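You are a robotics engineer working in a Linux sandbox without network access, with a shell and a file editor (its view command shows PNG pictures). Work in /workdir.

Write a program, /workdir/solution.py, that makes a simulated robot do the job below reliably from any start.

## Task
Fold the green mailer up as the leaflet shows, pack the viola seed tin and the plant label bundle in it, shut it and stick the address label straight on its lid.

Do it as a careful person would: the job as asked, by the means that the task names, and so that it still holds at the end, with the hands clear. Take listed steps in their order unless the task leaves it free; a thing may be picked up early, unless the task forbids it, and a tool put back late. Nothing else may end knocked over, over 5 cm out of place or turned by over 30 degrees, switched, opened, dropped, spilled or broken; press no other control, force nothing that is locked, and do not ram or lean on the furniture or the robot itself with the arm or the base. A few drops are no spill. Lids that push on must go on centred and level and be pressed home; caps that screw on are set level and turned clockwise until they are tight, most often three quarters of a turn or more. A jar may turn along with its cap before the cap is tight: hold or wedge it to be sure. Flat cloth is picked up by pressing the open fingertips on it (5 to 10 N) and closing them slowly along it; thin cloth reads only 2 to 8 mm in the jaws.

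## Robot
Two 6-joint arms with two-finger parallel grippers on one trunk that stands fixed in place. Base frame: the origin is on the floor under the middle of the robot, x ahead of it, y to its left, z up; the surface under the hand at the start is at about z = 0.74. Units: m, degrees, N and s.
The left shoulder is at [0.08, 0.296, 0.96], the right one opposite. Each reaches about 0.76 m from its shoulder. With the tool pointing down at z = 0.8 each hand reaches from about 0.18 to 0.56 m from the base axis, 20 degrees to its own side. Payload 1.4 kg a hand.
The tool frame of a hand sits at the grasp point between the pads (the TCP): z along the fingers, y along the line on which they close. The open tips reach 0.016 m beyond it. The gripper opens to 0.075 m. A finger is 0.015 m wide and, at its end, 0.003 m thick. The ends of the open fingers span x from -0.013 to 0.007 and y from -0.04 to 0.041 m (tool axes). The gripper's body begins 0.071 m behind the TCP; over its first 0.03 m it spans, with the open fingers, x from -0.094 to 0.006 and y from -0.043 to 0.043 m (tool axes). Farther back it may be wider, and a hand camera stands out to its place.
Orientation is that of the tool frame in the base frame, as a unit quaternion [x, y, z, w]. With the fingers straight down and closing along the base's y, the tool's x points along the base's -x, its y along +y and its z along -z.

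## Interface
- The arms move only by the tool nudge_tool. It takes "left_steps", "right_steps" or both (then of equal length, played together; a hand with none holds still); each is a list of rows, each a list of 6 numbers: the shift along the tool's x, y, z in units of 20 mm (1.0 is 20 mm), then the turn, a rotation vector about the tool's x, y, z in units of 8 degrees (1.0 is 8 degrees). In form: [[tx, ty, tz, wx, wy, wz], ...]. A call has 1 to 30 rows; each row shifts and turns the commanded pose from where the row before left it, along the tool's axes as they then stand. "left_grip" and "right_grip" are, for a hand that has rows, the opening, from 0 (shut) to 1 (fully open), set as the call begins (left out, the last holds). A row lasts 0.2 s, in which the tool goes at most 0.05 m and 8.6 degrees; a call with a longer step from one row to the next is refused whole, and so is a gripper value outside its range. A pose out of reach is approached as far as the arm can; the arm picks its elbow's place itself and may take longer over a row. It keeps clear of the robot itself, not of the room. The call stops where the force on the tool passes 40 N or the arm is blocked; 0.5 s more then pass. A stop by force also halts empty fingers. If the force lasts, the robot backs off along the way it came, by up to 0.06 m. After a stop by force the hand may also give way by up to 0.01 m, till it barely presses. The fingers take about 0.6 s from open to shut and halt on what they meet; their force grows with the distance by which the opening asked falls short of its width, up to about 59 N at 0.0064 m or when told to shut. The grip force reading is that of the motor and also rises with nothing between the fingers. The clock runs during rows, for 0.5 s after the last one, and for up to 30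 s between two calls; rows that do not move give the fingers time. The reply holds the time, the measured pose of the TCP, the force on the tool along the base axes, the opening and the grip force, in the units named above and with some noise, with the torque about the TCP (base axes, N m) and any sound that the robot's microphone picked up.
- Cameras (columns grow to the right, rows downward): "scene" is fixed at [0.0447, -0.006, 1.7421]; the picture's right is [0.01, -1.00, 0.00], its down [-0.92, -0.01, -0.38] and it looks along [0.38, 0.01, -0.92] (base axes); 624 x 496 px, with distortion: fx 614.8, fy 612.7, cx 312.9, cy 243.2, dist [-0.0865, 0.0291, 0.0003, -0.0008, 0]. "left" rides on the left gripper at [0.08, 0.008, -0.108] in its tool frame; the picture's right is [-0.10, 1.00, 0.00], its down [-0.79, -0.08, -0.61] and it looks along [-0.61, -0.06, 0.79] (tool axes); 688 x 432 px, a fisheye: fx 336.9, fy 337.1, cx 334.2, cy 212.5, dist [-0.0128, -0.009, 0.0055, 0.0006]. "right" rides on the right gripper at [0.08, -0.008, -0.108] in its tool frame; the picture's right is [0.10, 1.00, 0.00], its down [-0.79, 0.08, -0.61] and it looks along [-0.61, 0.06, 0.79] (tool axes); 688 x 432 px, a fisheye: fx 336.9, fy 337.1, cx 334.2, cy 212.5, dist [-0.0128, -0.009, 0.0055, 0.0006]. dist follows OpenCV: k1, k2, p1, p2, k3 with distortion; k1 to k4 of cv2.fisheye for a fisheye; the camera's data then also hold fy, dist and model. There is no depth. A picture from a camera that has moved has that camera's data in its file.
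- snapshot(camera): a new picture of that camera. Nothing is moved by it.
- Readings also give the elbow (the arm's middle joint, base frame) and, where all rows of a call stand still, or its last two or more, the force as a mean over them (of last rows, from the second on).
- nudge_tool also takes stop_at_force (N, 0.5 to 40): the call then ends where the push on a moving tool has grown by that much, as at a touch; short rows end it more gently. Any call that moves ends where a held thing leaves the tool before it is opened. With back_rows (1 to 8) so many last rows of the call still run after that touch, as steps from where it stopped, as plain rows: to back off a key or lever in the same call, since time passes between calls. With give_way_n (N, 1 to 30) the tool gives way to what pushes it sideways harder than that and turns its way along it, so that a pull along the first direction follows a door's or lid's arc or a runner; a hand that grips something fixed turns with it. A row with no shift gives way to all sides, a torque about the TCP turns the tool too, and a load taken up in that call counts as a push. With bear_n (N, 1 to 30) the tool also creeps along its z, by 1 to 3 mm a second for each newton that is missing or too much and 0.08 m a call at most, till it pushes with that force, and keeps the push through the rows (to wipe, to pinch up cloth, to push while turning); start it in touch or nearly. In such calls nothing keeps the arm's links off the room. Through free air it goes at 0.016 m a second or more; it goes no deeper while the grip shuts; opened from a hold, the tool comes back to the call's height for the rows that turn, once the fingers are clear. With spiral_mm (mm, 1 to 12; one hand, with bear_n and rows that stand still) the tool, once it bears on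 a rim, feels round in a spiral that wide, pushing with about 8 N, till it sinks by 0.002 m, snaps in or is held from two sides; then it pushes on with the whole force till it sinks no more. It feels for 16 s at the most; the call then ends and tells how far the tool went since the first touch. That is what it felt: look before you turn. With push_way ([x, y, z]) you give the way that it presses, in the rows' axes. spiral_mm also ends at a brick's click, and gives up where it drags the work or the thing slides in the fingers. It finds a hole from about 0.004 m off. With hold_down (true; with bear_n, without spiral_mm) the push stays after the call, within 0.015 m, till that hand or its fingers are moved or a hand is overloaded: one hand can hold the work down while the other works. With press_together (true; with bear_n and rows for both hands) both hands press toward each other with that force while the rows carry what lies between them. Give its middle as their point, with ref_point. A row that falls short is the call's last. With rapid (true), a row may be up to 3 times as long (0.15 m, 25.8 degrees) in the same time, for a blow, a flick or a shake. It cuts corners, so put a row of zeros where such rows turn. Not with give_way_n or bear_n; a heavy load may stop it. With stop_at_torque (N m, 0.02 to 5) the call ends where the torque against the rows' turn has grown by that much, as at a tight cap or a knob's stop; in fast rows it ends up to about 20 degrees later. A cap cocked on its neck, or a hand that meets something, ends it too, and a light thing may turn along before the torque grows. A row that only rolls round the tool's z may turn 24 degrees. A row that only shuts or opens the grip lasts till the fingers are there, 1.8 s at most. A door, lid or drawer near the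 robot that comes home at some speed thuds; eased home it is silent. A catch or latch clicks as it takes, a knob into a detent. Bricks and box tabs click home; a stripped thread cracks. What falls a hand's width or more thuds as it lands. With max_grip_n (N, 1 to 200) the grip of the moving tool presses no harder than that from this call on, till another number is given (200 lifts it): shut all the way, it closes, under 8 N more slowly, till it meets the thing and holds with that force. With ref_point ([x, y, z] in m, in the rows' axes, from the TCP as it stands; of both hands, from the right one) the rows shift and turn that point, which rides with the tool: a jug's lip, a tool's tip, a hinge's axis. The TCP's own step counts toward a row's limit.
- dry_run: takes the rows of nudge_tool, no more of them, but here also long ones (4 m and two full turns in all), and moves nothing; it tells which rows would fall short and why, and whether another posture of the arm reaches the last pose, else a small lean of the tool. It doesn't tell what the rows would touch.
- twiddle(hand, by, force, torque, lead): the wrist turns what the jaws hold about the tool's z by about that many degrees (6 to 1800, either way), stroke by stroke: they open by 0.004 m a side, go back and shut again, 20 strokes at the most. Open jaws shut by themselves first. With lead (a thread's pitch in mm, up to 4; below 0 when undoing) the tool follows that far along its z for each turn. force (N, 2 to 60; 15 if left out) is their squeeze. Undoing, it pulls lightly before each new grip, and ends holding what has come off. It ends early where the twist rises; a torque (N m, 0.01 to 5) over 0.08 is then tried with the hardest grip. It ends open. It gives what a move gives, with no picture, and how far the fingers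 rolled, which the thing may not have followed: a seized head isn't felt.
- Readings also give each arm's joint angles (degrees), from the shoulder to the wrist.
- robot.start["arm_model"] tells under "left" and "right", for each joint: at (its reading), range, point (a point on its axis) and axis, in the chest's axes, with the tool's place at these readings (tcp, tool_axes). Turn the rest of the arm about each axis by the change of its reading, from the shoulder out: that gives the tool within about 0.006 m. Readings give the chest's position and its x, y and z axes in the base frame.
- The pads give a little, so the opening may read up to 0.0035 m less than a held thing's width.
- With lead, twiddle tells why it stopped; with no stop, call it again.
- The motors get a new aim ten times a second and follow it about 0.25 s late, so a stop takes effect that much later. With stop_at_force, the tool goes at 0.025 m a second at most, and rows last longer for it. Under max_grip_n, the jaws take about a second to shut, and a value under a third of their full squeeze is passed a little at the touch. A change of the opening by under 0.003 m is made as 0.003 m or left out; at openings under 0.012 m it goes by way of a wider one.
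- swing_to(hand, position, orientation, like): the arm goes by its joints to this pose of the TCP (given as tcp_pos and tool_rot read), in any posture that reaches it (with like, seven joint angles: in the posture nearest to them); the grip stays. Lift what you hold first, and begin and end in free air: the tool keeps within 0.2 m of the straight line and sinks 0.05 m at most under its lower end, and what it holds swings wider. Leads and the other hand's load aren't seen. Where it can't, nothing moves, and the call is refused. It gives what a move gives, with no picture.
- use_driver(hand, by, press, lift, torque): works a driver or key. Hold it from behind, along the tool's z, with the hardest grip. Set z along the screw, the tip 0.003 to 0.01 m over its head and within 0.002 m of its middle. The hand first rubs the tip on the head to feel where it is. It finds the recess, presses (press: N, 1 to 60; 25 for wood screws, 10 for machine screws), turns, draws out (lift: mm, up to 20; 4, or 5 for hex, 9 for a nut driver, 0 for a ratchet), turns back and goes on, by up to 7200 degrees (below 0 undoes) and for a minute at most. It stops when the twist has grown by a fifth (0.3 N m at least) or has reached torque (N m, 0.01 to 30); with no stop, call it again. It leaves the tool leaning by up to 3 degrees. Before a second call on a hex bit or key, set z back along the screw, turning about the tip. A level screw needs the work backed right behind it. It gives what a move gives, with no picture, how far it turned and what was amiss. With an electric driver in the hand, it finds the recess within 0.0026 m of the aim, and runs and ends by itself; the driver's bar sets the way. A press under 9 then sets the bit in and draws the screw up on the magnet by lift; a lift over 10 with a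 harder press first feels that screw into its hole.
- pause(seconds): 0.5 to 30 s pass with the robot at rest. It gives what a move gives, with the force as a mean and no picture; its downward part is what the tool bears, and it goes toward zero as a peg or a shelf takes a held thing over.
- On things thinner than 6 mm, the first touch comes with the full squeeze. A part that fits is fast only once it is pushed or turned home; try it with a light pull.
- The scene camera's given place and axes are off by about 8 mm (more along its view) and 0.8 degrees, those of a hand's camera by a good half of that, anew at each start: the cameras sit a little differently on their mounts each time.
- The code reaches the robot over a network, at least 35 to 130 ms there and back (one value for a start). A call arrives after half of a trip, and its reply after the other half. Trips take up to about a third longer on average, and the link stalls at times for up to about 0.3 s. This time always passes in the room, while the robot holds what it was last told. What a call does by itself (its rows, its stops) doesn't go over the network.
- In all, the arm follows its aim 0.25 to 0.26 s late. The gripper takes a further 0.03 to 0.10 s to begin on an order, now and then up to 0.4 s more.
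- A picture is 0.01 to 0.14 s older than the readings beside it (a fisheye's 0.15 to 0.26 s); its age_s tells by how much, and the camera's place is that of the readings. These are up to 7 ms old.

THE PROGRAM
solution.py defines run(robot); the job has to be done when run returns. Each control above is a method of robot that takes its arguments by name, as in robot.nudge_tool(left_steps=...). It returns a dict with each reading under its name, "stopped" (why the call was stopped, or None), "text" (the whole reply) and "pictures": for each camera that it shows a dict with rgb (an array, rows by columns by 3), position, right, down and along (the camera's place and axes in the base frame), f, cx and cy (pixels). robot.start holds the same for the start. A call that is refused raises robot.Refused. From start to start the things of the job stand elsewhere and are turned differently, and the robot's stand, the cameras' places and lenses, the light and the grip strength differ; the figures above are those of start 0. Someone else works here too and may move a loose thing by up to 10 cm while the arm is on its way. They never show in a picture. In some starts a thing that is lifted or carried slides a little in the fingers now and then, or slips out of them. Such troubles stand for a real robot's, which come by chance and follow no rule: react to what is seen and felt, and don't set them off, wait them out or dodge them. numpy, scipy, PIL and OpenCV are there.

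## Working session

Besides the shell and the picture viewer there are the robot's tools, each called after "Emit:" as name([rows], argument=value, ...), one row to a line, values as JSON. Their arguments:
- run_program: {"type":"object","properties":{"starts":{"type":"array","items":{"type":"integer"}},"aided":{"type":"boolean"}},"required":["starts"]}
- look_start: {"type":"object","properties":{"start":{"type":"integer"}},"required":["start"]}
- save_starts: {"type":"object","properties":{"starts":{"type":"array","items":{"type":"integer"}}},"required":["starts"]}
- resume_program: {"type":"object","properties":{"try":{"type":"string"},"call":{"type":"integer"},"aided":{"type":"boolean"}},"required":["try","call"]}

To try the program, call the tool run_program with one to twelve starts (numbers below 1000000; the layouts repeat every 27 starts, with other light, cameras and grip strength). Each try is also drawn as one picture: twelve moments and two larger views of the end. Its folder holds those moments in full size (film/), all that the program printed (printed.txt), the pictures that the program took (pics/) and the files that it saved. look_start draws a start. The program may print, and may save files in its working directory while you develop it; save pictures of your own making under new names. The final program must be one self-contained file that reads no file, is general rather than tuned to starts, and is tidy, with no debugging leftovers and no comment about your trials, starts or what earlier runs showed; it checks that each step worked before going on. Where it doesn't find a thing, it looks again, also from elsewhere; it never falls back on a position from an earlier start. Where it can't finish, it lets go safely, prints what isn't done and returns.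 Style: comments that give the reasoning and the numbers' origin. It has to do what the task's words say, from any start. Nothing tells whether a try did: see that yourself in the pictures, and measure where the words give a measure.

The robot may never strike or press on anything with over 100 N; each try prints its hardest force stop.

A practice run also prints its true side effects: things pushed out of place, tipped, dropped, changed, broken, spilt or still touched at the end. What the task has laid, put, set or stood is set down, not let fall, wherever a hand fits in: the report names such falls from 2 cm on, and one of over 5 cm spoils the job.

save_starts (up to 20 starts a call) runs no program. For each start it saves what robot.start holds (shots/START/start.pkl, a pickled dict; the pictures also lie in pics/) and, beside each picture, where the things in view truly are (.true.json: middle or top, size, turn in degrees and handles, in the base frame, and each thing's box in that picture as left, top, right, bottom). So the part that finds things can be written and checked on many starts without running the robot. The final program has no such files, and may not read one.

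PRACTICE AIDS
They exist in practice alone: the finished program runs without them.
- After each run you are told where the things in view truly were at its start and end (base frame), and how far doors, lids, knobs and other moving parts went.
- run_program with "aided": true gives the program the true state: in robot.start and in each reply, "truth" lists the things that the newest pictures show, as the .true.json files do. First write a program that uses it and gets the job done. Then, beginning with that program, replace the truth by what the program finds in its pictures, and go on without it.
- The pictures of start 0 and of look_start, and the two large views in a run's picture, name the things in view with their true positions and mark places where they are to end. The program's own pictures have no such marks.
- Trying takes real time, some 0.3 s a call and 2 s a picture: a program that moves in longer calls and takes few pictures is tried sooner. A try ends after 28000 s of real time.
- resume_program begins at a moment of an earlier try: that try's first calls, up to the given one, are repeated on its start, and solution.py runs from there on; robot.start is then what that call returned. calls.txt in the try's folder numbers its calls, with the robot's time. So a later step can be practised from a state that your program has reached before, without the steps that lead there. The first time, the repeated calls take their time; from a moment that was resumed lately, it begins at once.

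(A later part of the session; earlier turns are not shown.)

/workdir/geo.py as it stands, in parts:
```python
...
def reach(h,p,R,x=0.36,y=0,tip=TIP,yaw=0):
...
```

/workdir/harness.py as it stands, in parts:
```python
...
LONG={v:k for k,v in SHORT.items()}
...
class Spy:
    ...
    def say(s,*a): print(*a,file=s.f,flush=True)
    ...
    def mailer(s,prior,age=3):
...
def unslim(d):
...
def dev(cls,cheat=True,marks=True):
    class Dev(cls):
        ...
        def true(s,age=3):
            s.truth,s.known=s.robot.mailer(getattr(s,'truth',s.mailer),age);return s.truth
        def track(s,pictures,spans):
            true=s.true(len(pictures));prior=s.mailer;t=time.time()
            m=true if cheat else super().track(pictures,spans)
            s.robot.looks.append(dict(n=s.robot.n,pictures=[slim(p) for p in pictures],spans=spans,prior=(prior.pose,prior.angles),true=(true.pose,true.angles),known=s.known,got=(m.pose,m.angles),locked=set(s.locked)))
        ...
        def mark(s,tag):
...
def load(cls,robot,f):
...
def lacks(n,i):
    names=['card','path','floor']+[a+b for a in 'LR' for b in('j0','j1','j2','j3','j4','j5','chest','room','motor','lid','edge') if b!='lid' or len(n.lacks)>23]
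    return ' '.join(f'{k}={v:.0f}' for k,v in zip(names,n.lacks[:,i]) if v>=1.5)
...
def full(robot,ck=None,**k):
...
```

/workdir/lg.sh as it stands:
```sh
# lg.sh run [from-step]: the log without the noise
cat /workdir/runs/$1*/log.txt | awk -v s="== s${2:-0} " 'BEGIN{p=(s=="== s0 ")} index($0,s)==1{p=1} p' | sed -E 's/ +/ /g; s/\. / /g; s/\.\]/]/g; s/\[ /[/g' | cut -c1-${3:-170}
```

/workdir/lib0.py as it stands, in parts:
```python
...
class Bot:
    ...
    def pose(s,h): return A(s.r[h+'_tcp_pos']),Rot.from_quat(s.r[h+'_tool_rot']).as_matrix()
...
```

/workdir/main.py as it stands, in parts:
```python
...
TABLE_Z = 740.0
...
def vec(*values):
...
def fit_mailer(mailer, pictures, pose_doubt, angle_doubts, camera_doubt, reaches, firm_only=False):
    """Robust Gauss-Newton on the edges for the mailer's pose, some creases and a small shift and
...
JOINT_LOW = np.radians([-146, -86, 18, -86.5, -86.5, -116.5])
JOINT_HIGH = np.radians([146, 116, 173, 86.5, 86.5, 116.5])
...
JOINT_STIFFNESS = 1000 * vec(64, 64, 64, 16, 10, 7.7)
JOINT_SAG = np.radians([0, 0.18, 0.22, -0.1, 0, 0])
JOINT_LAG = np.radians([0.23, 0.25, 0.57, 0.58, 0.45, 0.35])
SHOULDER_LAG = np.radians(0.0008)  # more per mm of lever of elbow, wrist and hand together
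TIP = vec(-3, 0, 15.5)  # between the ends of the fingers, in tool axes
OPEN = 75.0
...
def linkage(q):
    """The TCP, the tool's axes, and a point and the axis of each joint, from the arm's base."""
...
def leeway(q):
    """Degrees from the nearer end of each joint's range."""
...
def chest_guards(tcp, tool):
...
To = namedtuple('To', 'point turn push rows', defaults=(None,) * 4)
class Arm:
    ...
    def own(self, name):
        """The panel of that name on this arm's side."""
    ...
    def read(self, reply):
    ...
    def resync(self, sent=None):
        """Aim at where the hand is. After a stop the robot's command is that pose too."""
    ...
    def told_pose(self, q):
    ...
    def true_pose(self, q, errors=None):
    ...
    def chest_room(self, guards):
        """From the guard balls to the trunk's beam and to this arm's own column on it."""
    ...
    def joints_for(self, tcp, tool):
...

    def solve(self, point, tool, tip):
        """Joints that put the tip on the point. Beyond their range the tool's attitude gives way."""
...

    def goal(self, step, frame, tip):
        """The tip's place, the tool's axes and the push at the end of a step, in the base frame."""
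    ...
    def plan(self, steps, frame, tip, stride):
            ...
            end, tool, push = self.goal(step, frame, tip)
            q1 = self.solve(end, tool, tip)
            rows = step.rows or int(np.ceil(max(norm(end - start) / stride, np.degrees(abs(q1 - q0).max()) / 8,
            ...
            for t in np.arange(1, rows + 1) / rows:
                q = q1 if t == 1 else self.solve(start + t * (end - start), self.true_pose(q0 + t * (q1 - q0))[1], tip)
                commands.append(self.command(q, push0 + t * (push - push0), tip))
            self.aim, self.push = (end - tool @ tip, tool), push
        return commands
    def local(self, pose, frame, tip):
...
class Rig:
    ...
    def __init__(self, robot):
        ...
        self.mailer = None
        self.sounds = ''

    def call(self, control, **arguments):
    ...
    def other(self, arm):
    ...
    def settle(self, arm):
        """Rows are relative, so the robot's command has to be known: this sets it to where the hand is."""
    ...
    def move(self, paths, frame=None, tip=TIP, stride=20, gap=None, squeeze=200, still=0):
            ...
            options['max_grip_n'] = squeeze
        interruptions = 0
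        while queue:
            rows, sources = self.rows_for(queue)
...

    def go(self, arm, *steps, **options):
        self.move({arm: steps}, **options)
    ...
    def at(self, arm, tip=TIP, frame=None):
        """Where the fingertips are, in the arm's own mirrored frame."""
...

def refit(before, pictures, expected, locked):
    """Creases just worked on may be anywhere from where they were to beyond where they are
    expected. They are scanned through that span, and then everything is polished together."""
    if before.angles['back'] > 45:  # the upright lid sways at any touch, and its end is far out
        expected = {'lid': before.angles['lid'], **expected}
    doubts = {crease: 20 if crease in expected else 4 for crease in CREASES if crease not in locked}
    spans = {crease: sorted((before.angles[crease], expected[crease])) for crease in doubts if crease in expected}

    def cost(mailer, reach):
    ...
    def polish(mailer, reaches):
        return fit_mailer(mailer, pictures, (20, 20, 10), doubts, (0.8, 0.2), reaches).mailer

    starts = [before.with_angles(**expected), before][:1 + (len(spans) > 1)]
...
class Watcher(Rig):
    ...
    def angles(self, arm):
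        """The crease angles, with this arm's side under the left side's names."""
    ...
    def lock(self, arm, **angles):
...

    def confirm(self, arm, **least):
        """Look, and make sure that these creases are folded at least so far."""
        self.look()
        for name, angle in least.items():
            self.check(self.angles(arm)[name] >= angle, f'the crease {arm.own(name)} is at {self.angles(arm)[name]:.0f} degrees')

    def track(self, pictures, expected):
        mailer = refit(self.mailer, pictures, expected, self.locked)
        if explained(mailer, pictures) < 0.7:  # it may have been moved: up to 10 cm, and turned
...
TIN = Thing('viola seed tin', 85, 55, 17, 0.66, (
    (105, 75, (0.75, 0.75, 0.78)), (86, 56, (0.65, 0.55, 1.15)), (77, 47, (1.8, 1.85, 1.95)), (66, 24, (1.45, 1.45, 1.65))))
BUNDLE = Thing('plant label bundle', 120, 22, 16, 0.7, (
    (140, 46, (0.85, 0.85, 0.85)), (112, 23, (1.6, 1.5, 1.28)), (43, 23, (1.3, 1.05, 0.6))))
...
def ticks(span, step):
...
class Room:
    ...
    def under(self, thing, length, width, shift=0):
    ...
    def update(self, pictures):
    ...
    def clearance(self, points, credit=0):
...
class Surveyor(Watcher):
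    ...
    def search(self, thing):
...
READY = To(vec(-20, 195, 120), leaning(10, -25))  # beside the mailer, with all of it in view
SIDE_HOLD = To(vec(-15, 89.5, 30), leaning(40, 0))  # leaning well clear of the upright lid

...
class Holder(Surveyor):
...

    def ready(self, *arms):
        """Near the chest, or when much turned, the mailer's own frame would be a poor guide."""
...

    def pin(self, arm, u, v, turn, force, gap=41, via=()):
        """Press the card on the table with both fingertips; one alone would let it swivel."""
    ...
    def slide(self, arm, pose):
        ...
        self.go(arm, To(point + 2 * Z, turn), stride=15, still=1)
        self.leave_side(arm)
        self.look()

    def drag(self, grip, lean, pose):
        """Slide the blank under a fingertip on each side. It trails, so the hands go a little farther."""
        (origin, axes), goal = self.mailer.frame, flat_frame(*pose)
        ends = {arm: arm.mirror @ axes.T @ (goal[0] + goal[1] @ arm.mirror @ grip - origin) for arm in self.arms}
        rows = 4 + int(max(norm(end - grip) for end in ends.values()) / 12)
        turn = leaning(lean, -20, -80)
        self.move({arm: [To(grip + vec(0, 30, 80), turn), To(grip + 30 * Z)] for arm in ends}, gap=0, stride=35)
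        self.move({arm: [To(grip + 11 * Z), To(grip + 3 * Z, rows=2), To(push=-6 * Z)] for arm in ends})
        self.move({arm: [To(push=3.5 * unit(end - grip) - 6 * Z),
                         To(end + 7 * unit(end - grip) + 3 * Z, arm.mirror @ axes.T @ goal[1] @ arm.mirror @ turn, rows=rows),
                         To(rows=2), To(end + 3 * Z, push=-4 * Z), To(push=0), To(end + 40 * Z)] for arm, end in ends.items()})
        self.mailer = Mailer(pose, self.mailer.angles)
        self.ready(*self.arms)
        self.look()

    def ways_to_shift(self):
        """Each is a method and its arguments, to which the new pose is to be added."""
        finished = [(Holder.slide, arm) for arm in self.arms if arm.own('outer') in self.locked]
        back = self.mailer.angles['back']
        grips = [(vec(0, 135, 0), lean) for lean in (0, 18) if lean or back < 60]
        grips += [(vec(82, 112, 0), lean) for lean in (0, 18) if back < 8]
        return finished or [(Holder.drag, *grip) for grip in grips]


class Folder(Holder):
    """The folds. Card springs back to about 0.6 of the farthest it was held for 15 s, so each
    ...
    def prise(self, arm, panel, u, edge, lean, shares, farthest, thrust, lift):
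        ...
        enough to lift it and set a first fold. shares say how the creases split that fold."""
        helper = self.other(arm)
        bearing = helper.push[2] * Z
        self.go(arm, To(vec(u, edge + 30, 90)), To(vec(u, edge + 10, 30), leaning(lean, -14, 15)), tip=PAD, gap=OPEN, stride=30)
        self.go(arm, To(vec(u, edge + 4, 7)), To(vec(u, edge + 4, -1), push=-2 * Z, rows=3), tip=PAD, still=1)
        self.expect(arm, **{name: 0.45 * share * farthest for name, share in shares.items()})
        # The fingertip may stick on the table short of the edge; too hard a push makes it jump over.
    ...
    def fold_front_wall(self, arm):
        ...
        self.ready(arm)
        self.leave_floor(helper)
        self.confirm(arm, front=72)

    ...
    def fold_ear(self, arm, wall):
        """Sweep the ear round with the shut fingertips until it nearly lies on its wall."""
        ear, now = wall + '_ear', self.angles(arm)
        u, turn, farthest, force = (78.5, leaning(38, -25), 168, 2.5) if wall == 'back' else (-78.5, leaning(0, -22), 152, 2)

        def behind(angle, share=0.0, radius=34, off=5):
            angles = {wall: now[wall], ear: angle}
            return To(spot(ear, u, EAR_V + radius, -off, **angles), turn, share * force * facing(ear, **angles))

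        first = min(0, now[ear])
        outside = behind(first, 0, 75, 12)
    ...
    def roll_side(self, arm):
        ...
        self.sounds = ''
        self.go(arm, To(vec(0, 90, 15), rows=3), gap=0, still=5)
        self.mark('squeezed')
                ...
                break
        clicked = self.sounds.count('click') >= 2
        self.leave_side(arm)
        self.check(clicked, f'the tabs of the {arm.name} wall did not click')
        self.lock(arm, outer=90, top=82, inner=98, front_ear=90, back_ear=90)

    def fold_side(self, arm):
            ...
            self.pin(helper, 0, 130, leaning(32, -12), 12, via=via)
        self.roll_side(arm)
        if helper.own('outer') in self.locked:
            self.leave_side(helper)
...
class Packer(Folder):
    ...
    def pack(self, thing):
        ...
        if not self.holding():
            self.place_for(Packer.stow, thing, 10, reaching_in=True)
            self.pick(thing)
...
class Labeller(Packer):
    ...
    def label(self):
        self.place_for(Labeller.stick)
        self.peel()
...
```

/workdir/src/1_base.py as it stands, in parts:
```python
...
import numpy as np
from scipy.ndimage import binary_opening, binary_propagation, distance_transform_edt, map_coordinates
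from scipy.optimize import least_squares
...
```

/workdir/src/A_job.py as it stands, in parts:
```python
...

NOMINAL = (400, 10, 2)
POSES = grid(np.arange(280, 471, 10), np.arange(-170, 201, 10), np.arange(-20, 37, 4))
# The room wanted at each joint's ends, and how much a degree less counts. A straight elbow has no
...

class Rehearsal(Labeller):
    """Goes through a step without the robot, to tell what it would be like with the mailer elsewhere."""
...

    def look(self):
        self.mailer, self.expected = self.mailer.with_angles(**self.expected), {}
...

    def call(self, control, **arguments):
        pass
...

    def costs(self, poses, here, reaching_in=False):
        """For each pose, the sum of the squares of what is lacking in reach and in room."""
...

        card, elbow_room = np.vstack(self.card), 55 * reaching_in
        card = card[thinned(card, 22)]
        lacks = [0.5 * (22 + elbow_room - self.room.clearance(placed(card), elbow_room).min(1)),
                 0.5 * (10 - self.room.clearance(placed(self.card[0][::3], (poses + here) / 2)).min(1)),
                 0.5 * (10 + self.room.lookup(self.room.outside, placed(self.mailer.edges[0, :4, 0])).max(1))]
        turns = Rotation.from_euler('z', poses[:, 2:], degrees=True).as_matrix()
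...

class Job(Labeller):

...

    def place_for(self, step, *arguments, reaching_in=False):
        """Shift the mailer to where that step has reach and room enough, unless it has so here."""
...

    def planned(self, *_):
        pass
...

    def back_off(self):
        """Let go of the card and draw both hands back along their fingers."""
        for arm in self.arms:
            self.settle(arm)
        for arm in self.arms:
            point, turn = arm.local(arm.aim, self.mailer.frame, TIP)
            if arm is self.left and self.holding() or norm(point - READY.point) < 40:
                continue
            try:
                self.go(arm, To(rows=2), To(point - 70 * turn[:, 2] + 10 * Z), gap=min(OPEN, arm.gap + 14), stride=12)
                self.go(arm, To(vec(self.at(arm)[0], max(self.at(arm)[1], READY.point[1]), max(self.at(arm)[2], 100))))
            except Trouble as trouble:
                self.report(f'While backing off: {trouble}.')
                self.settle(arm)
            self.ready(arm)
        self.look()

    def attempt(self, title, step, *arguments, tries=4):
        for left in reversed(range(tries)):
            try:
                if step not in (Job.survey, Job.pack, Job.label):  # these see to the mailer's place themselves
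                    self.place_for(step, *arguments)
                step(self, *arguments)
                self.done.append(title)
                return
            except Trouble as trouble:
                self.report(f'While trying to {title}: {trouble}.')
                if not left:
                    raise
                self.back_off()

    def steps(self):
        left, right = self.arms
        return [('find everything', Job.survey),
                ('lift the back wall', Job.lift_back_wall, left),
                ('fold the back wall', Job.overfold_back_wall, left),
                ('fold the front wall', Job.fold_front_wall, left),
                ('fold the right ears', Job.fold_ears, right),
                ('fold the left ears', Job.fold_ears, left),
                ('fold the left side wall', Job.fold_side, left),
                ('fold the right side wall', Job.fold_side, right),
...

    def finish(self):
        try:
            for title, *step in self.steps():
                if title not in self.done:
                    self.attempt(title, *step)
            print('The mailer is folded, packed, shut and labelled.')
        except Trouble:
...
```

```bash
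cd /workdir && sh lg.sh 097_start0 5 | grep -v plan | head -40
```

```text
== s5 fold the left ears call 239 clock 533.1
243 LOOK [386 43 -9] ERR fw=101(76) rfe=103(90)
246 front_ear lfe=-1 rbe=102 fw=76 rfe=90 | d [0 -2] 0 L[-40 62 23][-12 -1 1]g0.0 R[6 35 5][-4 -1 2]g41.3
251 LOOK [385 43 -9] fw=99 bw=66 lfe=102 rfe=103 rbe=108 llw=-1 ERR fw=99(76) lfe=102(-1) rfe=103(90)
254 back_ear lfe=-1 lbe=155 rbe=102 fw=76 rfe=90 bw=60 | d [1 -2] 0 L[58 64 33][6 6 4]g0.0 R[7 35 5][-3 -1 2]g41.3
259 LOOK [386 43 -9] fw=99 bw=65 lfe=101 rfe=102 lbe=96 rbe=108 ERR fw=99(76) lfe=101(-1) rfe=102(90)
== s6 fold the left side wall call 261 clock 604.7
268 LOOK [418 27 -4] fw=96 bw=70 rbe=103 ERR lfe=100(-1) rfe=102(90)
275 LOOK [411 30 -4] fw=100 l=3 ERR lfe=100(-1) rfe=102(90)
279 LOOK [411 31 -4] ERR fw=102(76) lfe=102(-1) rfe=102(90)
281 seat lfe=-1 lbe=93 fw=93 rfe=90 | d [1 -1] 0 L[-58 63 50][-2 1 3]g0.0 R[5 32 5][-4 -2 2]g40.5
286 pinched fw=88 llw=13 tf=0 | d [2 -1] 0 L[85 103 117][0 2 3]g2.4 R[5 32 5][-4 -2 2]g40.5
288 seat l=15 llw=-9 bw=87 | d [-1 -0] 2 L[42 105 119][7 3 2]g2.6 R[4 32 5][-4 -2 2]g40.3
293 LOOK [412 32 -2] l=4 lfe=100 rfe=102 lbe=99 llw=-5 ERR rfe=102(90)
299 edge7 lfe=-1 lbe=93 rfe=90 | d [-1 -1] 0 L[3 182 15][-5 -2 1]g75.0 R[3 32 6][-4 -4 3]g40.8
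302 prised lwt=20 liw=6 | d [-1 -2] 0 L[2 123 90][-6 -10 0]g74.7 R[4 33 6][-3 -2 3]g40.6
305 LOOK [411 31 -2] fw=90 lfe=100 rfe=102 lbe=98 ERR rfe=102(90)
309 pinched lfe=-1 lwt=25 lbe=93 fw=88 rfe=90 liw=9 | d [-1 -1] 0 L[-3 193 29][-3 0 3]g2.2 R[4 32 6][-3 -2 3]g40.5
311 top lwt=79 low=3 row=10 | d [-0 -7] -1 L[-2 133 95][-2 41 -13]g2.6 R[5 32 15][-2 -2 12]g40.2
316 LOOK [411 32 -1] fw=90 lfe=99 rfe=102 lbe=98 row=-0 lwt=33 liw=14 ERR rfe=102(90) liw=14(7)
316 TROUBLE While trying to fold the left side wall: the crease outer is at 1 degrees.
324 LOOK [412 30 -1] rfe=98 ERR lfe=99(-0) rfe=98(89) lwt=33(41) liw=14(7)
331 LOOK [415 30 -4] tf=3 rfe=94 low=0 ERR lfe=98(-0) lwt=34(40) liw=14(7)
335 LOOK [415 31 -4] ERR liw=14(7)
337 seat lfe=-0 lwt=40 lbe=93 fw=93 rfe=89 | d [-0 0] -1 L[-60 62 47][-4 0 1]g0.0 R[4 35 5][-3 1 2]g41.0
342 pinched liw=7 fw=88 llw=0 | d [0 0] -1 L[56 101 117][1 -1 -1]g2.2 R[5 35 5][-3 1 2]g41.0
344 seat l=16 llw=-9 | d [-2 1] 1 L[42 103 117][8 1 0]g2.6 R[4 34 4][-4 1 1]g41.0
349 LOOK [415 32 -2] fw=90 l=5 lfe=98 rfe=94 lbe=96 llw=-3 lwt=35 liw=13
353 pinched lfe=-0 lwt=41 lbe=93 fw=88 rfe=89 liw=8 | d [-2 0] 0 L[-1 193 26][-1 1 -1]g0.0 R[4 35 5][-3 0 2]g41.0
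353 TROUBLE While trying to fold the left side wall: the left jaws shut on 0.0 mm.
364 LOOK [413 27 -2] lfe=97 rfe=93 lwt=35 liw=13 ERR lfe=97(-0) rfe=93(80)
371 LOOK [412 32 -4] rfe=90 ERR lfe=98(-0) rfe=90(80)
375 LOOK [413 32 -4] lbe=96 ERR rfe=90(80)
377 seat lfe=-0 lwt=40 lbe=93 fw=93 rfe=80 | d [-1 0] -1 L[-62 60 47][-6 -2 0]g0.0 R[5 33 5][-2 -1 2]g41.0
382 pinched liw=8 fw=88 | d [-1 1] 0 L[55 102 117][1 0 0]g2.2 R[5 32 5][-2 -1 2]g41.0
384 seat l=16 llw=-9 | d [-3 1] 1 L[43 103 117][8 1 0]g2.4 R[5 32 5][-3 -1 2]g41.0
389 LOOK [412 33 -2] l=5 lfe=99 rfe=90 llw=-3 lwt=36 liw=12 ERR rfe=90(80)
393 pinched lfe=-0 lwt=41 rfe=80 liw=8 | d [-2 0] 0 L[0 194 25][0 1 -1]g1.0 R[5 33 5][-2 -2 2]g41.0
393 TROUBLE While trying to fold the left side wall: the left jaws shut on 1.0 mm.
```

```bash
cd /workdir && cat tk.py; python tv.py 097_start0:243 097_start0:251
```

```text
"tracker test on recorded looks: tk.py chain run..."
from harness import *
import glob
def looks(runs):
    for r in runs:
        for l in pickle.load(open(glob.glob(f'/workdir/runs/{r}*/looks.pkl')[0],'rb')): yield r,l
def overlay(p,m,col=(255,0,0),im=None):
    im=(np.clip(p.raw/255*1.5,0,1)**0.8*255).astype(np.uint8).copy() if im is None else im
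    for e in m.edges.reshape(-1,2,3):
        cv2.polylines(im,[np.rint(p.pixels(np.linspace(*e,8))*4).astype(np.int32)],False,col,1,cv2.LINE_AA,2)
    return im
if __name__=='__main__':
    for r,l in looks(sys.argv[1:]):
        P=[unslim(d) for d in l['pictures']];true=Mailer(*l['true']);t=time.time()
        m=refit(Mailer(*l['prior']),P,l['spans'],())
        print(r,l['n'],f'{time.time()-t:.1f}s',m.pose-true.pose,f'ex {explained(m,P):.2f}/{explained(true,P):.2f}',' '.join(f'{LONG[k]}={m.angles[k]:.0f}({true.angles[k]:.0f})' for k in CREASES if abs(m.angles[k]-true.angles[k])>4.5))
```

View /workdir/v/a.png

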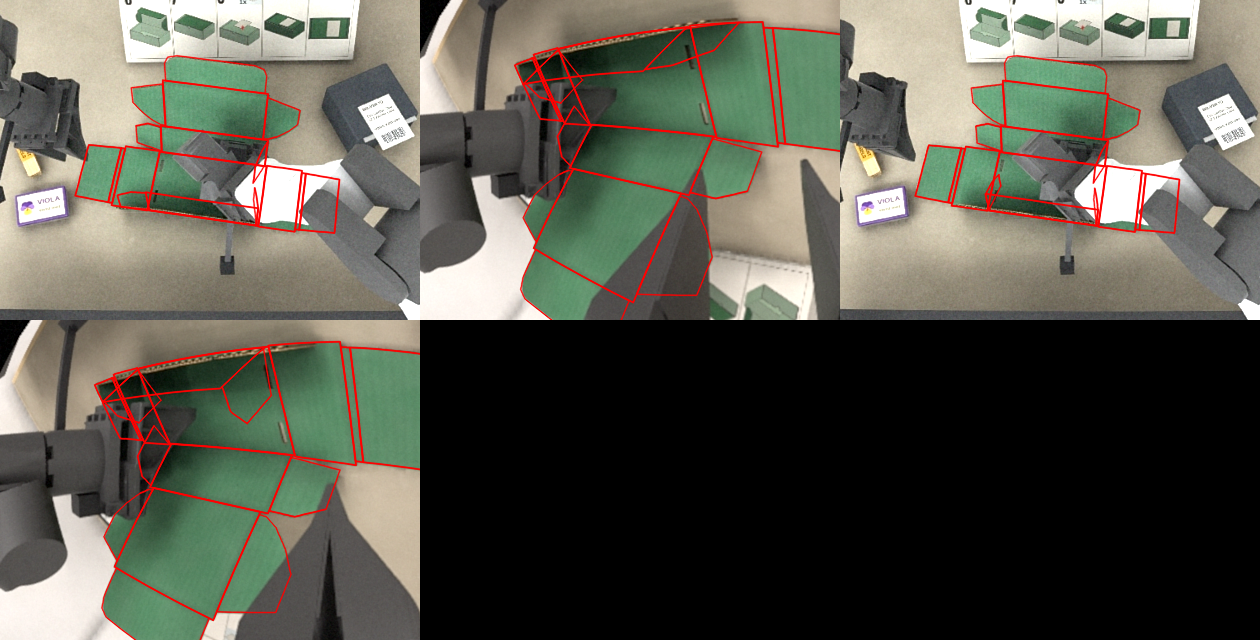

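```bash
cd /workdir && cat > ts.py <<'EOF'
"tracker statistics: ts.py [re] run...; 're' refits from the true previous state"
from harness import *
import glob,collections
from multiprocessing import Pool
def data(runs):
    for r in runs:
        for f in sorted(glob.glob(f'/workdir/runs/{r}*/looks.pkl')):
            yield f.split('/')[-2],pickle.load(open(f,'rb'))
def chain(a):
    name,L,re=a;out=[];m=None
    for l in L:
        if re:
            P=[unslim(d) for d in l['pictures']];pr=Mailer(l['prior'][0],l['prior'][1] if m is None else {**m.angles,**{k:l['prior'][1][k] for k in l['locked']}})
            m=refit(pr,P,l['spans'],l['locked']);got=m.pose,m.angles
        else: got=l['got']
        out.append((name,l['n'],{k:(got[1][k],l['true'][1][k]) for k in l['known'] if k not in l['locked']},got[0]-l['true'][0]))
    return out
if __name__=='__main__':
    re=sys.argv[1]=='re';jobs=[(n,L,re) for n,L in data(sys.argv[1+re:])]
    R=Pool(2).map(chain,jobs,1);E=collections.defaultdict(list);bad=[];pe=[]
    for r in R:
        if not r: continue
        b=np.median([x[3] for x in r],0);pe+=[x[3]-b for x in r];last={}
        for name,n,a,_ in r:
            for k,(g,t) in a.items():
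                if k.startswith(('top','inner')): continue
                E[k.replace('_r','')].append(g-t)
                if abs(g-t)>12 and abs(last.get(k,0)-(g-t))>8: bad.append(f'{name[:3]}/{name[9:]}:{n} {LONG[k]}={g:.0f}({t:.0f})')
                last[k]=g-t
    print(' | '.join(f'{k} {np.mean(e):.1f}±{np.std(e):.1f} >8:{np.mean(abs(np.array(e))>8):.0%}' for k,e in E.items()));print('pose',np.std(pe,0),abs(np.array(pe)).max(0));print('; '.join(bad))
EOF
python ts.py 096 097
```

```text
back_ear 1.2±2.0 >8:0% | outer -0.3±0.7 >8:0% | front_ear 4.3±18.2 >8:11% | wing 0.9±1.4 >8:0% | back -0.2±1.0 >8:0% | front 2.7±5.5 >8:6% | lid 0.6±1.4 >8:0% | tuck 2.8±4.7 >8:17%
pose [1.  0.8 0.1] [3.7 2.1 0.4]
096/18:499 tf=121(100); 097/0:229 fw=100(76); 097/0:229 rfe=103(90); 097/0:251 lfe=102(-1); 097/1:499 llw=101(88); 097/2:171 rfe=3(-14)
```

```bash
cd /workdir && python - <<'EOF'
def edit(f,*pairs):
    s=open(f'/workdir/src/{f}.py').read()
    for p in pairs:
        if len(p)==2:
            assert s.count(p[0])==1,(f,p[0],s.count(p[0]));s=s.replace(*p)
        else:
            a=s.index(p[0]);b=s.index(p[1],a) if p[1] else len(s);s=s[:a]+p[2]+s[b:]
    open(f'/workdir/src/{f}.py','w').write(s)
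open('/workdir/ed.py','w').write('''def edit(f,*pairs):
    "(old,new) or (from,upto,new)"
    s=open(f'/workdir/src/{f}.py').read()
    for p in pairs:
        if len(p)==2:
            assert s.count(p[0])==1,(f,p[0],s.count(p[0]));s=s.replace(*p)
        else:
            a=s.index(p[0]);b=s.index(p[1],a) if p[1] else len(s);s=s[:a]+p[2]+s[b:]
    open(f'/workdir/src/{f}.py','w').write(s)
    import os;os.system('sh /workdir/mk.sh')
''')
edit('3_arm',('    def solve(self','    def goal(self','''    def deflection(self, q, push, tip):
        """How far beyond q the soft joints must be asked to go for that push. A hand that trails
        its command by some 150 mm counts as blocked, so far out the push is cut short."""
        tcp, tool, points, axes = linkage(q + self.errors[:6])
        levers = np.cross(axes, tcp + tool @ tip - points)
        change = levers @ push / JOINT_STIFFNESS
        return change * 125 / max(125, norm(change @ levers))

    def solve(self, point, tool, tip, push):
        """Joints that put the tip on the point. At their ends and at the trunk the tool's attitude gives way."""
        def crowding(q):
            return max(0, 8 - self.chest_room(chest_guards(*self.told_pose(q + self.deflection(q, push, tip)))))

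        def misses(q):
            tcp, turned = self.true_pose(q)
            return np.r_[tcp + turned @ tip - point, 10 * rotvec_of(turned @ tool.T), crowding(q) / 3]

        q = self.joints_for(point - tool @ tip, tool)
        if leeway(q).min() > 0 and not crowding(q):
            return q
        best = least_squares(misses, np.clip(q, JOINT_LOW + 0.01, JOINT_HIGH - 0.01), bounds=(JOINT_LOW, JOINT_HIGH),
                             ftol=1e-4)
        if norm(best.fun[:3]) > 5:
            raise Trouble(f'the {self.name} hand cannot reach that far')
        return best.x

    def command(self, q, push, tip):
        """The pose to ask for so that the joints come to rest at q and exert that push."""
        self.heading = np.clip(self.heading + (q - self.aim_q) / np.radians(0.15), -1, 1)
        self.aim_q = q
        tcp, tool, points, _ = linkage(q)
        levers = norm(np.array([points[2], points[3], tcp - tool @ vec(44, 0, 100)])[:, :2] - points[1, :2]).sum()
        lag = JOINT_LAG + np.eye(6)[1] * SHOULDER_LAG * levers
        return self.told_pose(np.clip(q - JOINT_SAG + lag * self.heading + self.deflection(q, push, tip),
                                      JOINT_LOW - 0.015, JOINT_HIGH + 0.015))

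'''),
('q1 = self.solve(end, tool, tip)','q1 = self.solve(end, tool, tip, push)'),
('''                q = q1 if t == 1 else self.solve(start + t * (end - start), self.true_pose(q0 + t * (q1 - q0))[1], tip)
                commands.append(self.command(q, push0 + t * (push - push0), tip))
''','''                force = push0 + t * (push - push0)
                q = q1 if t == 1 else self.solve(start + t * (end - start), self.true_pose(q0 + t * (q1 - q0))[1], tip, force)
                commands.append(self.command(q, force, tip))
'''))
edit('4_rig',('        interruptions = 0\n','    def go(self','''        stops = 0
        while queue:
            rows, sources, poses = self.rows_for(queue)
            reply = self.call('nudge_tool', **options, **{arm.name + '_steps': rows[arm] for arm in rows})
            if reply['stopped']:
                stops += 1
                row = self.after_stop(reply['stopped'], paths, stops)
                # A stop takes the push out of both hands, so both are sent their commands again.
                queue = [{**{arm: arm.sent for arm in self.arms}, **entry} for entry in queue[sources[min(row, len(sources)) - 1]:]]
                for arm in self.arms:
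                    arm.sent = arm.reading
            else:
                queue, options = queue[sources[self.rows_done(reply['text'], poses) - 1] + 1:], {}

    def after_stop(self, reason, moving, stops):
        """The row to go on from, if the stop was harmless: card that only shifted in the jaws, or a
        single jolt to the hand that holds the mailer."""
        where = re.search(r'row (\\d+) \\((left|right) hand\\): the (held thing left|force)', reason)
        if where:
            arm = getattr(self, where.group(2))
            if (arm not in moving and stops < 2) if where.group(3) == 'force' else (arm.gap > 0.8 and stops < 5):
                return int(where.group(1))
        for arm in self.arms:
            arm.resync()
        raise Trouble('a move ' + reason.split(';')[0])

    def rows_done(self, text, poses):
        """A row that falls short ends the call, and the command stays where that row got to. With
        the soft joints' long way to a push, a little short only means a little less force."""
        shortfalls = re.findall(r'(left|right) hand out of reach.*?row (\\d+).*?short by ([\\d.]+) m', text)
        done = min([int(row) for _, row, _ in shortfalls] + [len(commands) - 1 for commands in poses.values()])
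        for arm, commands in poses.items():
            short = sum(1000 * float(metres) for name, _, metres in shortfalls if name == arm.name)
            (tcp0, tool0), (tcp1, tool1) = commands[done - 1:done + 1]
            share = max(0, 1 - short / (norm(tcp1 - tcp0) + 1e-9))
            arm.sent = tcp0 + share * (tcp1 - tcp0), tool0 @ rotation(share * rotvec_of(tool0.T @ tool1))
        if any(float(metres) > 0.025 for _, _, metres in shortfalls):
            raise Trouble('a move fell short')
        return done

    @staticmethod
    def rows_for(queue):
        """As much of the queue as fits in one call: the rows, the entry that each comes from, and
        the commanded poses before and after each."""
        rows, sources, poses = {arm: [] for arm in queue[0]}, [], {arm: [arm.sent] for arm in queue[0]}
        for i, entry in enumerate(queue):
            changes = {arm: (tcp - arm.sent[0], rotvec_of(arm.sent[1].T @ tool)) for arm, (tcp, tool) in entry.items()}
            # A row may go 50 mm and 8.6 degrees, and a call may have 30 rows.
            count = 1 + int(max(max(norm(shift) / 49, np.degrees(norm(turn)) / 8.5) for shift, turn in changes.values()))
            if len(sources) + count > 30:
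                break
            for arm, (shift, turn) in changes.items():
                for _ in range(count):
                    tcp, tool = poses[arm][-1]
                    rows[arm].append((np.r_[shift @ tool / 20, np.degrees(turn) / 8] / count).tolist())
                    poses[arm].append((tcp + shift / count, tool @ rotation(turn / count)))
                arm.sent = entry[arm]
            sources += [i] * count
        return rows, sources, poses

'''))
edit('5_watch',
('def refit(before, pictures, expected, locked):','def refit(before, pictures, expected, locked, unsure=False):'),
('''    expected. They are scanned through that span, and then everything is polished together."""
''','''    expected, and after a mishap any crease may be anywhere. They are scanned through that span,
    and then everything is polished together."""
    if unsure:
        expected = {**before.angles, **expected}
'''),
('''    spans = {crease: sorted((before.angles[crease], expected[crease])) for crease in doubts if crease in expected}
''','''    spans = {crease: (0, 90) if unsure else sorted((before.angles[crease], expected[crease]))
             for crease in doubts if crease in expected}
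'''),
('''        return fit_mailer(mailer, pictures, (20, 20, 10), doubts, (0.8, 0.2), reaches).mailer
''','''        mailer = fit_mailer(mailer, pictures, (20, 20, 10), doubts, (0.8, 0.2), reaches).mailer
        # Seen edge-on, a wall could lean inward by any amount, but it never rests beyond upright.
        return mailer.with_angles(**{wall: min(mailer.angles[wall], 92) for wall in ('front', 'back')})
'''),
('    def look(self):','    def confirm(','''    def look(self, *more, unsure=False):
        """Refit the mailer to new pictures. An arm that pushes bends unread, so its camera is left out."""
        self.pictures = [self.picture(camera) for camera in ['scene'] + [a.name for a in self.arms if not a.push.any()]]
        self.mailer, self.expected = self.track(self.pictures + list(more), self.expected, unsure), {}

'''),
('    def confirm(self','        for name, angle in least','''    def confirm(self, arm, *more, **least):
        """Look, and make sure that these creases are folded at least so far."""
        self.look(*more)
'''),
('def track(self, pictures, expected):','def track(self, pictures, expected, unsure):'),
('mailer = refit(self.mailer, pictures, expected, self.locked)','mailer = refit(self.mailer, pictures, expected, self.locked, unsure)'))
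edit('7_fold',
("SIDE_HOLD = ","OVERLOOK = To(vec(-15, 180, 190), leaning(0, -25, -90))  # from there the front wall is not seen edge-on\nSIDE_HOLD = "),
('    def ready(self','    def pin(self','''    def stand_by(self, arms, place):
        """Near the chest, or when much turned, the mailer's own frame would be a poor guide."""
        x, y, yaw = self.mailer.pose
        frame = flat_frame(max(x, 350), y, np.clip(yaw, -15, 15))
        self.move({arm: [place._replace(push=0)] for arm in arms}, frame=frame, stride=35)
        for arm in arms:
            if norm(self.at(arm, frame=frame) - place.point) > 6:  # the count of the command has gone astray
                self.settle(arm)
                self.go(arm, place, frame=frame)

    def ready(self, *arms):
        self.stand_by(arms, READY)

    def side_views(self, *arms):
        """Pictures from above the side walls; the hands end ready."""
        self.ready(*arms)
        self.stand_by(arms, OVERLOOK)
        pictures = [self.picture(arm.name) for arm in arms]
        self.ready(*arms)
        return pictures

'''),
('''        self.leave_floor(helper)
        self.confirm(arm, front=72)''','''        self.leave_floor(helper)
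        self.confirm(arm, *self.side_views(*self.arms), front=72)'''),
("first = min(0, now[ear])","first = min(-15, now[ear])  # the wall's overfold has bent it back"),
("ear, now = wall + '_ear', self.angles(arm)\n","ear, lean = wall + '_ear', min(self.angles(arm)[wall], 82)  # the first touch pushes the wall out\n"),
("angles = {wall: now[wall], ear: angle}","angles = {wall: lean, ear: angle}"),
("min(-15, now[ear])","min(-15, self.angles(arm)[ear])"),
('''        self.ready(arm)
        self.confirm(arm, **{ear: 78})''','''        self.confirm(arm, *self.side_views(arm), **{ear: 78})'''),
('''        clicked = self.sounds.count('click') >= 2
        self.leave_side(arm)
        self.check(clicked, f'the tabs of the {arm.name} wall did not click')
        self.lock(arm, outer=90, top=82, inner=98, front_ear=90, back_ear=90)
''','''        self.leave_side(arm)

    def press_side(self, arm):
        """Tabs that have caught but not clicked go home under a push on the wall's inner top edge."""
        top = vec(-8, 87.5, 63)
        self.go(arm, To(top + vec(-15, 30, 50), leaning(20, -5, -90)), To(top + 12 * Z), gap=0)
        self.go(arm, To(top, rows=3))
        for force in (12, 20):
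            self.go(arm, To(push=-force * Z, rows=4), still=1)
            self.mark(f'press{force}')
        self.unpin(arm, To(top + vec(-20, 60, 50)))
        self.ready(arm)

    def lock_side(self, arm):
        def standing():
            now = self.angles(arm)
            return now['outer'] > 80 and now['top'] + now['inner'] > 160

        self.sounds = ''
        if not standing():
            self.roll_side(arm)
        if self.sounds.count('click') < 2:
            self.confirm(arm, *self.side_views(arm))
            self.check(standing(), f'the {arm.name} wall sprang open again')
            self.press_side(arm)
            self.check('click' in self.sounds, f'the tabs of the {arm.name} wall did not click')
        self.lock(arm, outer=90, top=82, inner=98, front_ear=90, back_ear=90)
'''),
("        self.sounds = ''\n        self.go(arm, To(vec(0, 90, 15)","        self.go(arm, To(vec(0, 90, 15)"),
("        self.roll_side(arm)\n        if helper","        self.lock_side(arm)\n        if helper"),
('''        helper = self.other(arm)
        if helper.own('outer') in self.locked:
            self.hold_side(helper)''','''        helper = self.other(arm)
        if self.angles(arm)['outer'] < 22 and min(self.angles(arm)[ear] for ear in ('front_ear', 'back_ear')) < 65:
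            self.fold_ears(arm)
        if helper.own('outer') in self.locked:
            self.hold_side(helper)'''))
edit('1_base',('from scipy.ndimage import binary_opening, binary_propagation, distance_transform_edt, map_coordinates','from scipy import ndimage'))
import re
for f in('2_vision','6_survey'):
    s=open(f'/workdir/src/{f}.py').read();s=re.sub(r'\b(binary_opening|binary_propagation|distance_transform_edt|map_coordinates)\(',r'ndimage.\1(',s);open(f'/workdir/src/{f}.py','w').write(s)
edit('8_pack',("self.place_for(Packer.stow, thing, 10, reaching_in=True)","self.place_for(Packer.stow, [(thing, 10)], reaching_in=True)"))
edit('9_label',("self.place_for(Labeller.stick)","self.place_for(Labeller.stick, [()])"))
edit('A_job',
("POSES = grid(np.arange(280, 471, 10), np.arange(-170, 201, 10), np.arange(-20, 37, 4))",
"""POSE_TICKS = np.arange(260, 471, 10), np.arange(-195, 196, 15), np.arange(-36, 37, 4)
POSES, POSE_SHAPE = grid(*POSE_TICKS), tuple(map(len, POSE_TICKS))"""),
("NOMINAL = (400, 10, 2)","NOMINAL = (400, 0, 0)"),
('class Rehearsal(','''def placed(points, poses):
    """Points of the mailer at its nominal pose, with the mailer at each of these poses."""
    axes = Rotation.from_euler('z', poses[:, 2:], degrees=True).as_matrix()
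    return (points - flat_frame(*NOMINAL)[0]) @ axes.transpose(0, 2, 1) + (poses * [1, 1, 0] + TABLE_Z * Z)[:, None]


def thinned(rows, step):
    """One row from each cell of that size."""
    return np.unique(np.rint(rows / step), axis=0, return_index=True)[1]


def cell_of(poses):
    cells = np.rint((poses - POSES[0]) / [ticks[1] - ticks[0] for ticks in POSE_TICKS]).astype(int)
    return np.ravel_multi_index(np.moveaxis(cells, -1, 0), POSE_SHAPE, mode='clip')


def steps_from(pose, free):
    """How many cells away each pose is, going through free ones only."""
    steps = np.full(POSE_SHAPE, np.inf)
    steps.flat[cell_of(pose)] = 0
    for _ in range(60):
        steps = np.minimum(steps, np.where(free.reshape(POSE_SHAPE), ndimage.minimum_filter(steps, 3) + 1, np.inf))
    return steps.ravel()


class Rehearsal('''),
('    def look(self):','    def call(','''    def look(self, *_):
        self.mailer, self.expected = self.mailer.with_angles(**self.expected), {}
        self.card.append(self.mailer.dots())

    def picture(self, camera):
        pass

    def press_side(self, arm):
        pass

'''),
('    def costs(self',"        card, elbow_room",'''    def costs(self, poses, reaching_in=False):
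        """For each pose, the sum of the squares of what is lacking in reach and in room."""
'''),
("""                 0.5 * (10 - self.room.clearance(placed(self.card[0][::3], (poses + here) / 2)).min(1)),
""",""),
('    def place_for(self','    def planned(','''    def place_for(self, step, options, reaching_in=False):
        """Shift the mailer to where that step has reach and room enough, unless it has so here.
        options are the arguments that the step may be given; the best of them is returned."""
        for thing in self.loose:
            self.notice(thing, self.pictures, 130)
        self.room.update(self.pictures)
        needs, costs = [Rehearsal(self, step, *option) for option in options], None
        for patience in (9, 30, 80, np.inf):  # each further shift has to be worth more
            staying = [need.costs(self.mailer.pose[None], reaching_in)[0] for need in needs]
            self.planned(needs[np.argmin(staying)], self.mailer.pose, reaching_in)
            if min(staying) < patience:
                break
            if costs is None:  # a shift misses by about a cell, so the neighbours count too
                costs = np.min([ndimage.uniform_filter(need.costs(POSES, reaching_in).reshape(POSE_SHAPE), 3)
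                                for need in needs], 0).ravel()
            if not self.shift(costs, min(staying) - patience):
                break
        return options[np.argmin(staying)]

    def shift(self, costs, limit):
        """To the pose that costs least, round what is in the way; not if that costs over the limit."""
        ways = self.ways_to_shift()
        trials = [Rehearsal(self, *way, NOMINAL) for way in ways]
        at_end = np.array([trial.costs(POSES) for trial in trials])
        card = trials[0].card[0][thinned(trials[0].card[0], 22)]
        room = self.room.clearance(placed(card, POSES)).min(1)
        free = room >= min(18, room[cell_of(self.mailer.pose)])
        away = steps_from(self.mailer.pose, free)
        costs = costs + at_end.min(0) / 2 + (away / 9) ** 2 + norm((POSES - NOMINAL) / (40, 60, 16)) ** 2
        goal = POSES[costs.argmin()]
        if costs.min() > limit + 3:
            return False
        to_go = steps_from(goal, free) + norm((POSES - goal) / (100, 100, 30))
        for _ in range(3):
            here = self.mailer.pose
            straight = free[cell_of(here + np.linspace(0.15, 1, 12)[:, None, None] * (POSES - here))].all(0)
            efforts = at_end + [trial.costs(here[None]) for trial in trials]
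            best = np.where(straight, to_go + np.sqrt(at_end.min(0)) / 10, np.inf).argmin()
            self.planned(None, POSES[best], goal)
            way, *how = ways[efforts[:, best].argmin()]
            way(self, *how, POSES[best])
            if to_go[best] < 2:
                break
        return True

'''),
('    def back_off(self','    def finish(self','''    def back_off(self):
        """Let go of the card, draw both hands back along their fingers and take a good look."""
        for arm in self.arms:
            arm.resync(arm.sent)
        self.move({arm: [To(rows=4)] for arm in self.arms})
        for arm in self.arms:
            point, turn = arm.local(arm.aim, self.mailer.frame, TIP)
            if arm is self.left and self.holding() or norm(point - READY.point) < 40:
                continue
            try:
                self.go(arm, To(rows=2), To(point - 70 * turn[:, 2] + 10 * Z), gap=min(OPEN, arm.gap + 14), stride=12)
                self.go(arm, To(vec(self.at(arm)[0], max(self.at(arm)[1], READY.point[1]), max(self.at(arm)[2], 100))))
            except Trouble as trouble:
                self.report(f'While backing off: {trouble}.')
                arm.resync(arm.sent)
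        free = [arm for arm in self.arms if not (arm is self.left and self.holding())]
        for arm in free:
            self.settle(arm)
        self.look(*self.side_views(*free), unsure=True)

    def attempt(self, title, step, options, tries=4):
        for left in reversed(range(tries)):
            try:
                if step in (Job.survey, Job.pack, Job.label):  # these see to the mailer's place themselves
                    step(self, *options[0])
                else:
                    step(self, *self.place_for(step, options))
                self.done.append(title)
                return
            except Trouble as trouble:
                self.report(f'While trying to {title}: {trouble}.')
                if not left:
                    raise
                self.back_off()

    def steps(self):
        """Each with the arguments that it may be given: where there is a choice, either hand."""
        left, right = [(self.left,)], [(self.right,)]
        open_sides = [(arm,) for arm in self.arms if arm.own('outer') not in self.locked]
        begun = [(arm,) for arm, in open_sides if self.mailer and self.angles(arm)['top'] + self.angles(arm)['inner'] > 12]
        return [('find everything', Job.survey, [()]),
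                ('lift the back wall', Job.lift_back_wall, left + right),
                ('fold the back wall', Job.overfold_back_wall, left + right),
                ('fold the front wall', Job.fold_front_wall, left + right),
                ('fold the right ears', Job.fold_ears, right),
                ('fold the left ears', Job.fold_ears, left),
                ('fold one side wall', Job.fold_side, begun or open_sides),
                ('fold the other side wall', Job.fold_side, open_sides),
                ('pack the seed tin', Job.pack, [(TIN,)]),
                ('pack the label bundle', Job.pack, [(BUNDLE,)]),
                ('fold the tuck flap', Job.fold_tuck, left + right),
                ('fold the left wing', Job.fold_wing, left),
                ('fold the right wing', Job.fold_wing, right),
                ('shut the lid', Job.shut, left + right),
                ('stick on the label', Job.label, [()])]

'''),
('''            for title, *step in self.steps():
                if title not in self.done:
                    self.attempt(title, *step)
''','''            while len(self.done) < len(self.steps()):
                self.attempt(*self.steps()[len(self.done)])
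'''))
s=open('/workdir/src/A_job.py').read()
a=s.index('    def costs(self');b=s.index('class Job')
body=re.sub(r'placed\((card|tcps\[some\]|balls\[:, :3\]|pressing|self.mailer.edges\[0, :4, 0\]|guards\[some\].reshape\(-1, 3\))\)',r'placed(\1, poses)',s[a:b])
open('/workdir/src/A_job.py','w').write(s[:a]+body+s[b:])
s=open('/workdir/harness.py').read()
s=s.replace("def track(s,pictures,spans):","def track(s,pictures,spans,unsure):").replace("super().track(pictures,spans)","super().track(pictures,spans,unsure)").replace("s.true(len(pictures));","s.true(3);")
s=s.replace("['card','path','floor']+[a+b for a in 'LR' for b in('j0','j1','j2','j3','j4','j5','chest','room','motor','lid','edge') if b!='lid' or len(n.lacks)>23]","['card','floor']+[a+b for a in 'LR' for b in('j0','j1','j2','j3','j4','j5','chest','room','motor','lid','edge') if b!='lid' or len(n.lacks)>22]")
a=s.index("        def planned(");b=s.index("        def attempt(")
s=s[:a]+'''        def planned(s,n,pose,x):
            if n is None: s.robot.say('   plan ->',pose,*(['for',x] if norm(pose-x) else []))
            elif n.costs(pose[None],x)[0]>4: s.robot.say('   plan',pose.round(),lacks(n,0))
'''+s[b:]
open('/workdir/harness.py','w').write(s)
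EOF
sh mk.sh; cat > pl.py <<'EOF'
"offline planner test from the s1 checkpoints: pl.py run..."
from harness import *
import glob
from multiprocessing import Pool
class Off(Job):
    def notice(s,*a): pass
    def planned(s,n,pose,x):
        if n is None: s.out.append('>'+','.join(f'{v:.0f}' for v in pose))
        else: n.costs(pose[None],x);s.last=lacks(n,0)
    def ways_to_shift(s):
        def w(f): return lambda job,*a: f(job,*a) if isinstance(job,Rehearsal) else setattr(job,'mailer',Mailer(a[-1],job.mailer.angles))
        return [(w(f),*r) for f,*r in super().ways_to_shift()]
def simulate(f):
    j=Off.__new__(Off);j.__dict__.update(pickle.load(open(f,'rb'))[0]);j.out=[];t=time.time();p0=j.mailer.pose.round()
    for i in range(1,15):
        title,step,opts=j.steps()[i];kw={}
        if step is Job.pack: step,opts,kw=Packer.stow,[(opts[0][0],10)],dict(reaching_in=True)
        elif step is Job.label: step=Labeller.stick
        j.out.append(f'|{i}');args=j.place_for(step,opts,**kw)
        j.out.append((args[0].name[0].upper() if len(opts)>1 else '')+(f'({j.last})' if j.last else ''))
        r=Rehearsal(j,step,*args);j.mailer=Mailer(j.mailer.pose,r.mailer.angles);j.locked=r.locked
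        if step is Packer.stow:
            j.room.times_bare+=2*j.room.under(args[0],170,120);del j.room.places[args[0]]
    return f"{f.split('/')[-2][9:]} {p0} {''.join(j.out)} {time.time()-t:.0f}s"
if __name__=='__main__':
    print('\n'.join(Pool(2).map(simulate,[f for r in sys.argv[1:] for f in sorted(glob.glob(f'/workdir/runs/{r}*/s1.ck'))],1)))
EOF
export OMP_NUM_THREADS=1; python pl.py 093 097
```

```text
18 [362.  23.  10.] |1L|2>410,15,-12R|3>410,15,0R|4|5|6L|7|8|9>420,-30,20|10>400,0,0L|11|12|13>380,-45,0R|14 18s
0 [263.  29.   6.] |1>330,30,12L|2>410,45,-12R|3>350,-60,-12L|4>430,75,-16|5>380,0,-12|6L(Lj3=3)|7>440,135,-16|8>400,15,-4|9>420,-15,24|10>400,15,4L|11|12>400,0,-4|13>380,-30,-4R|14 40s
1 [ 342. -105.  -15.] |1R|2>420,-75,20L|3>360,-120,-12L|4>370,-30,12|5>400,-90,4|6>430,-105,12L|7>400,0,0|8>390,-30,-4|9>420,-45,20|10>400,0,0L|11|12|13>380,45,0L|14(Rchest=3) 30s
2 [366. -35.  12.] |1L|2>400,-15,8L|3L|4|5|6L(Lchest=3)|7>390,90,-4|8>400,15,0|9>380,-30,20|10>400,0,0L|11|12|13>380,-30,-4R|14(Rchest=2) 21s
3 [270.  75.   8.] |1>310,45,4L|2>390,60,-12R|3>350,-15,-12L(Lj5=3)|4>360,90,4|5>370,30,-16|6>390,120,16>430,60,12L|7>380,195,-4(card=2)|8>400,30,0|9>430,0,20(Llid=2)|10L(Lj5=2)|11|12>390,0,-4|13>370,-30,-4R|14>410,0,0 38s
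4 [ 433. -132.   -6.] |1>390,-30,-16R|2R|3>440,-15,-4R|4|5>410,-75,-4|6L|7>410,30,4|8>400,-15,-4|9>420,-30,20|10>400,0,0L|11|12|13>380,45,4L|14(Rchest=2) 25s
5 [418.  40. -22.] |1>370,0,12L|2>410,30,-8R|3R(Rj5=2)|4|5|6>420,0,0R|7|8|9>410,-45,20|10>400,0,0L|11|12|13>380,-30,-4R|14(Rchest=2) 22s
```

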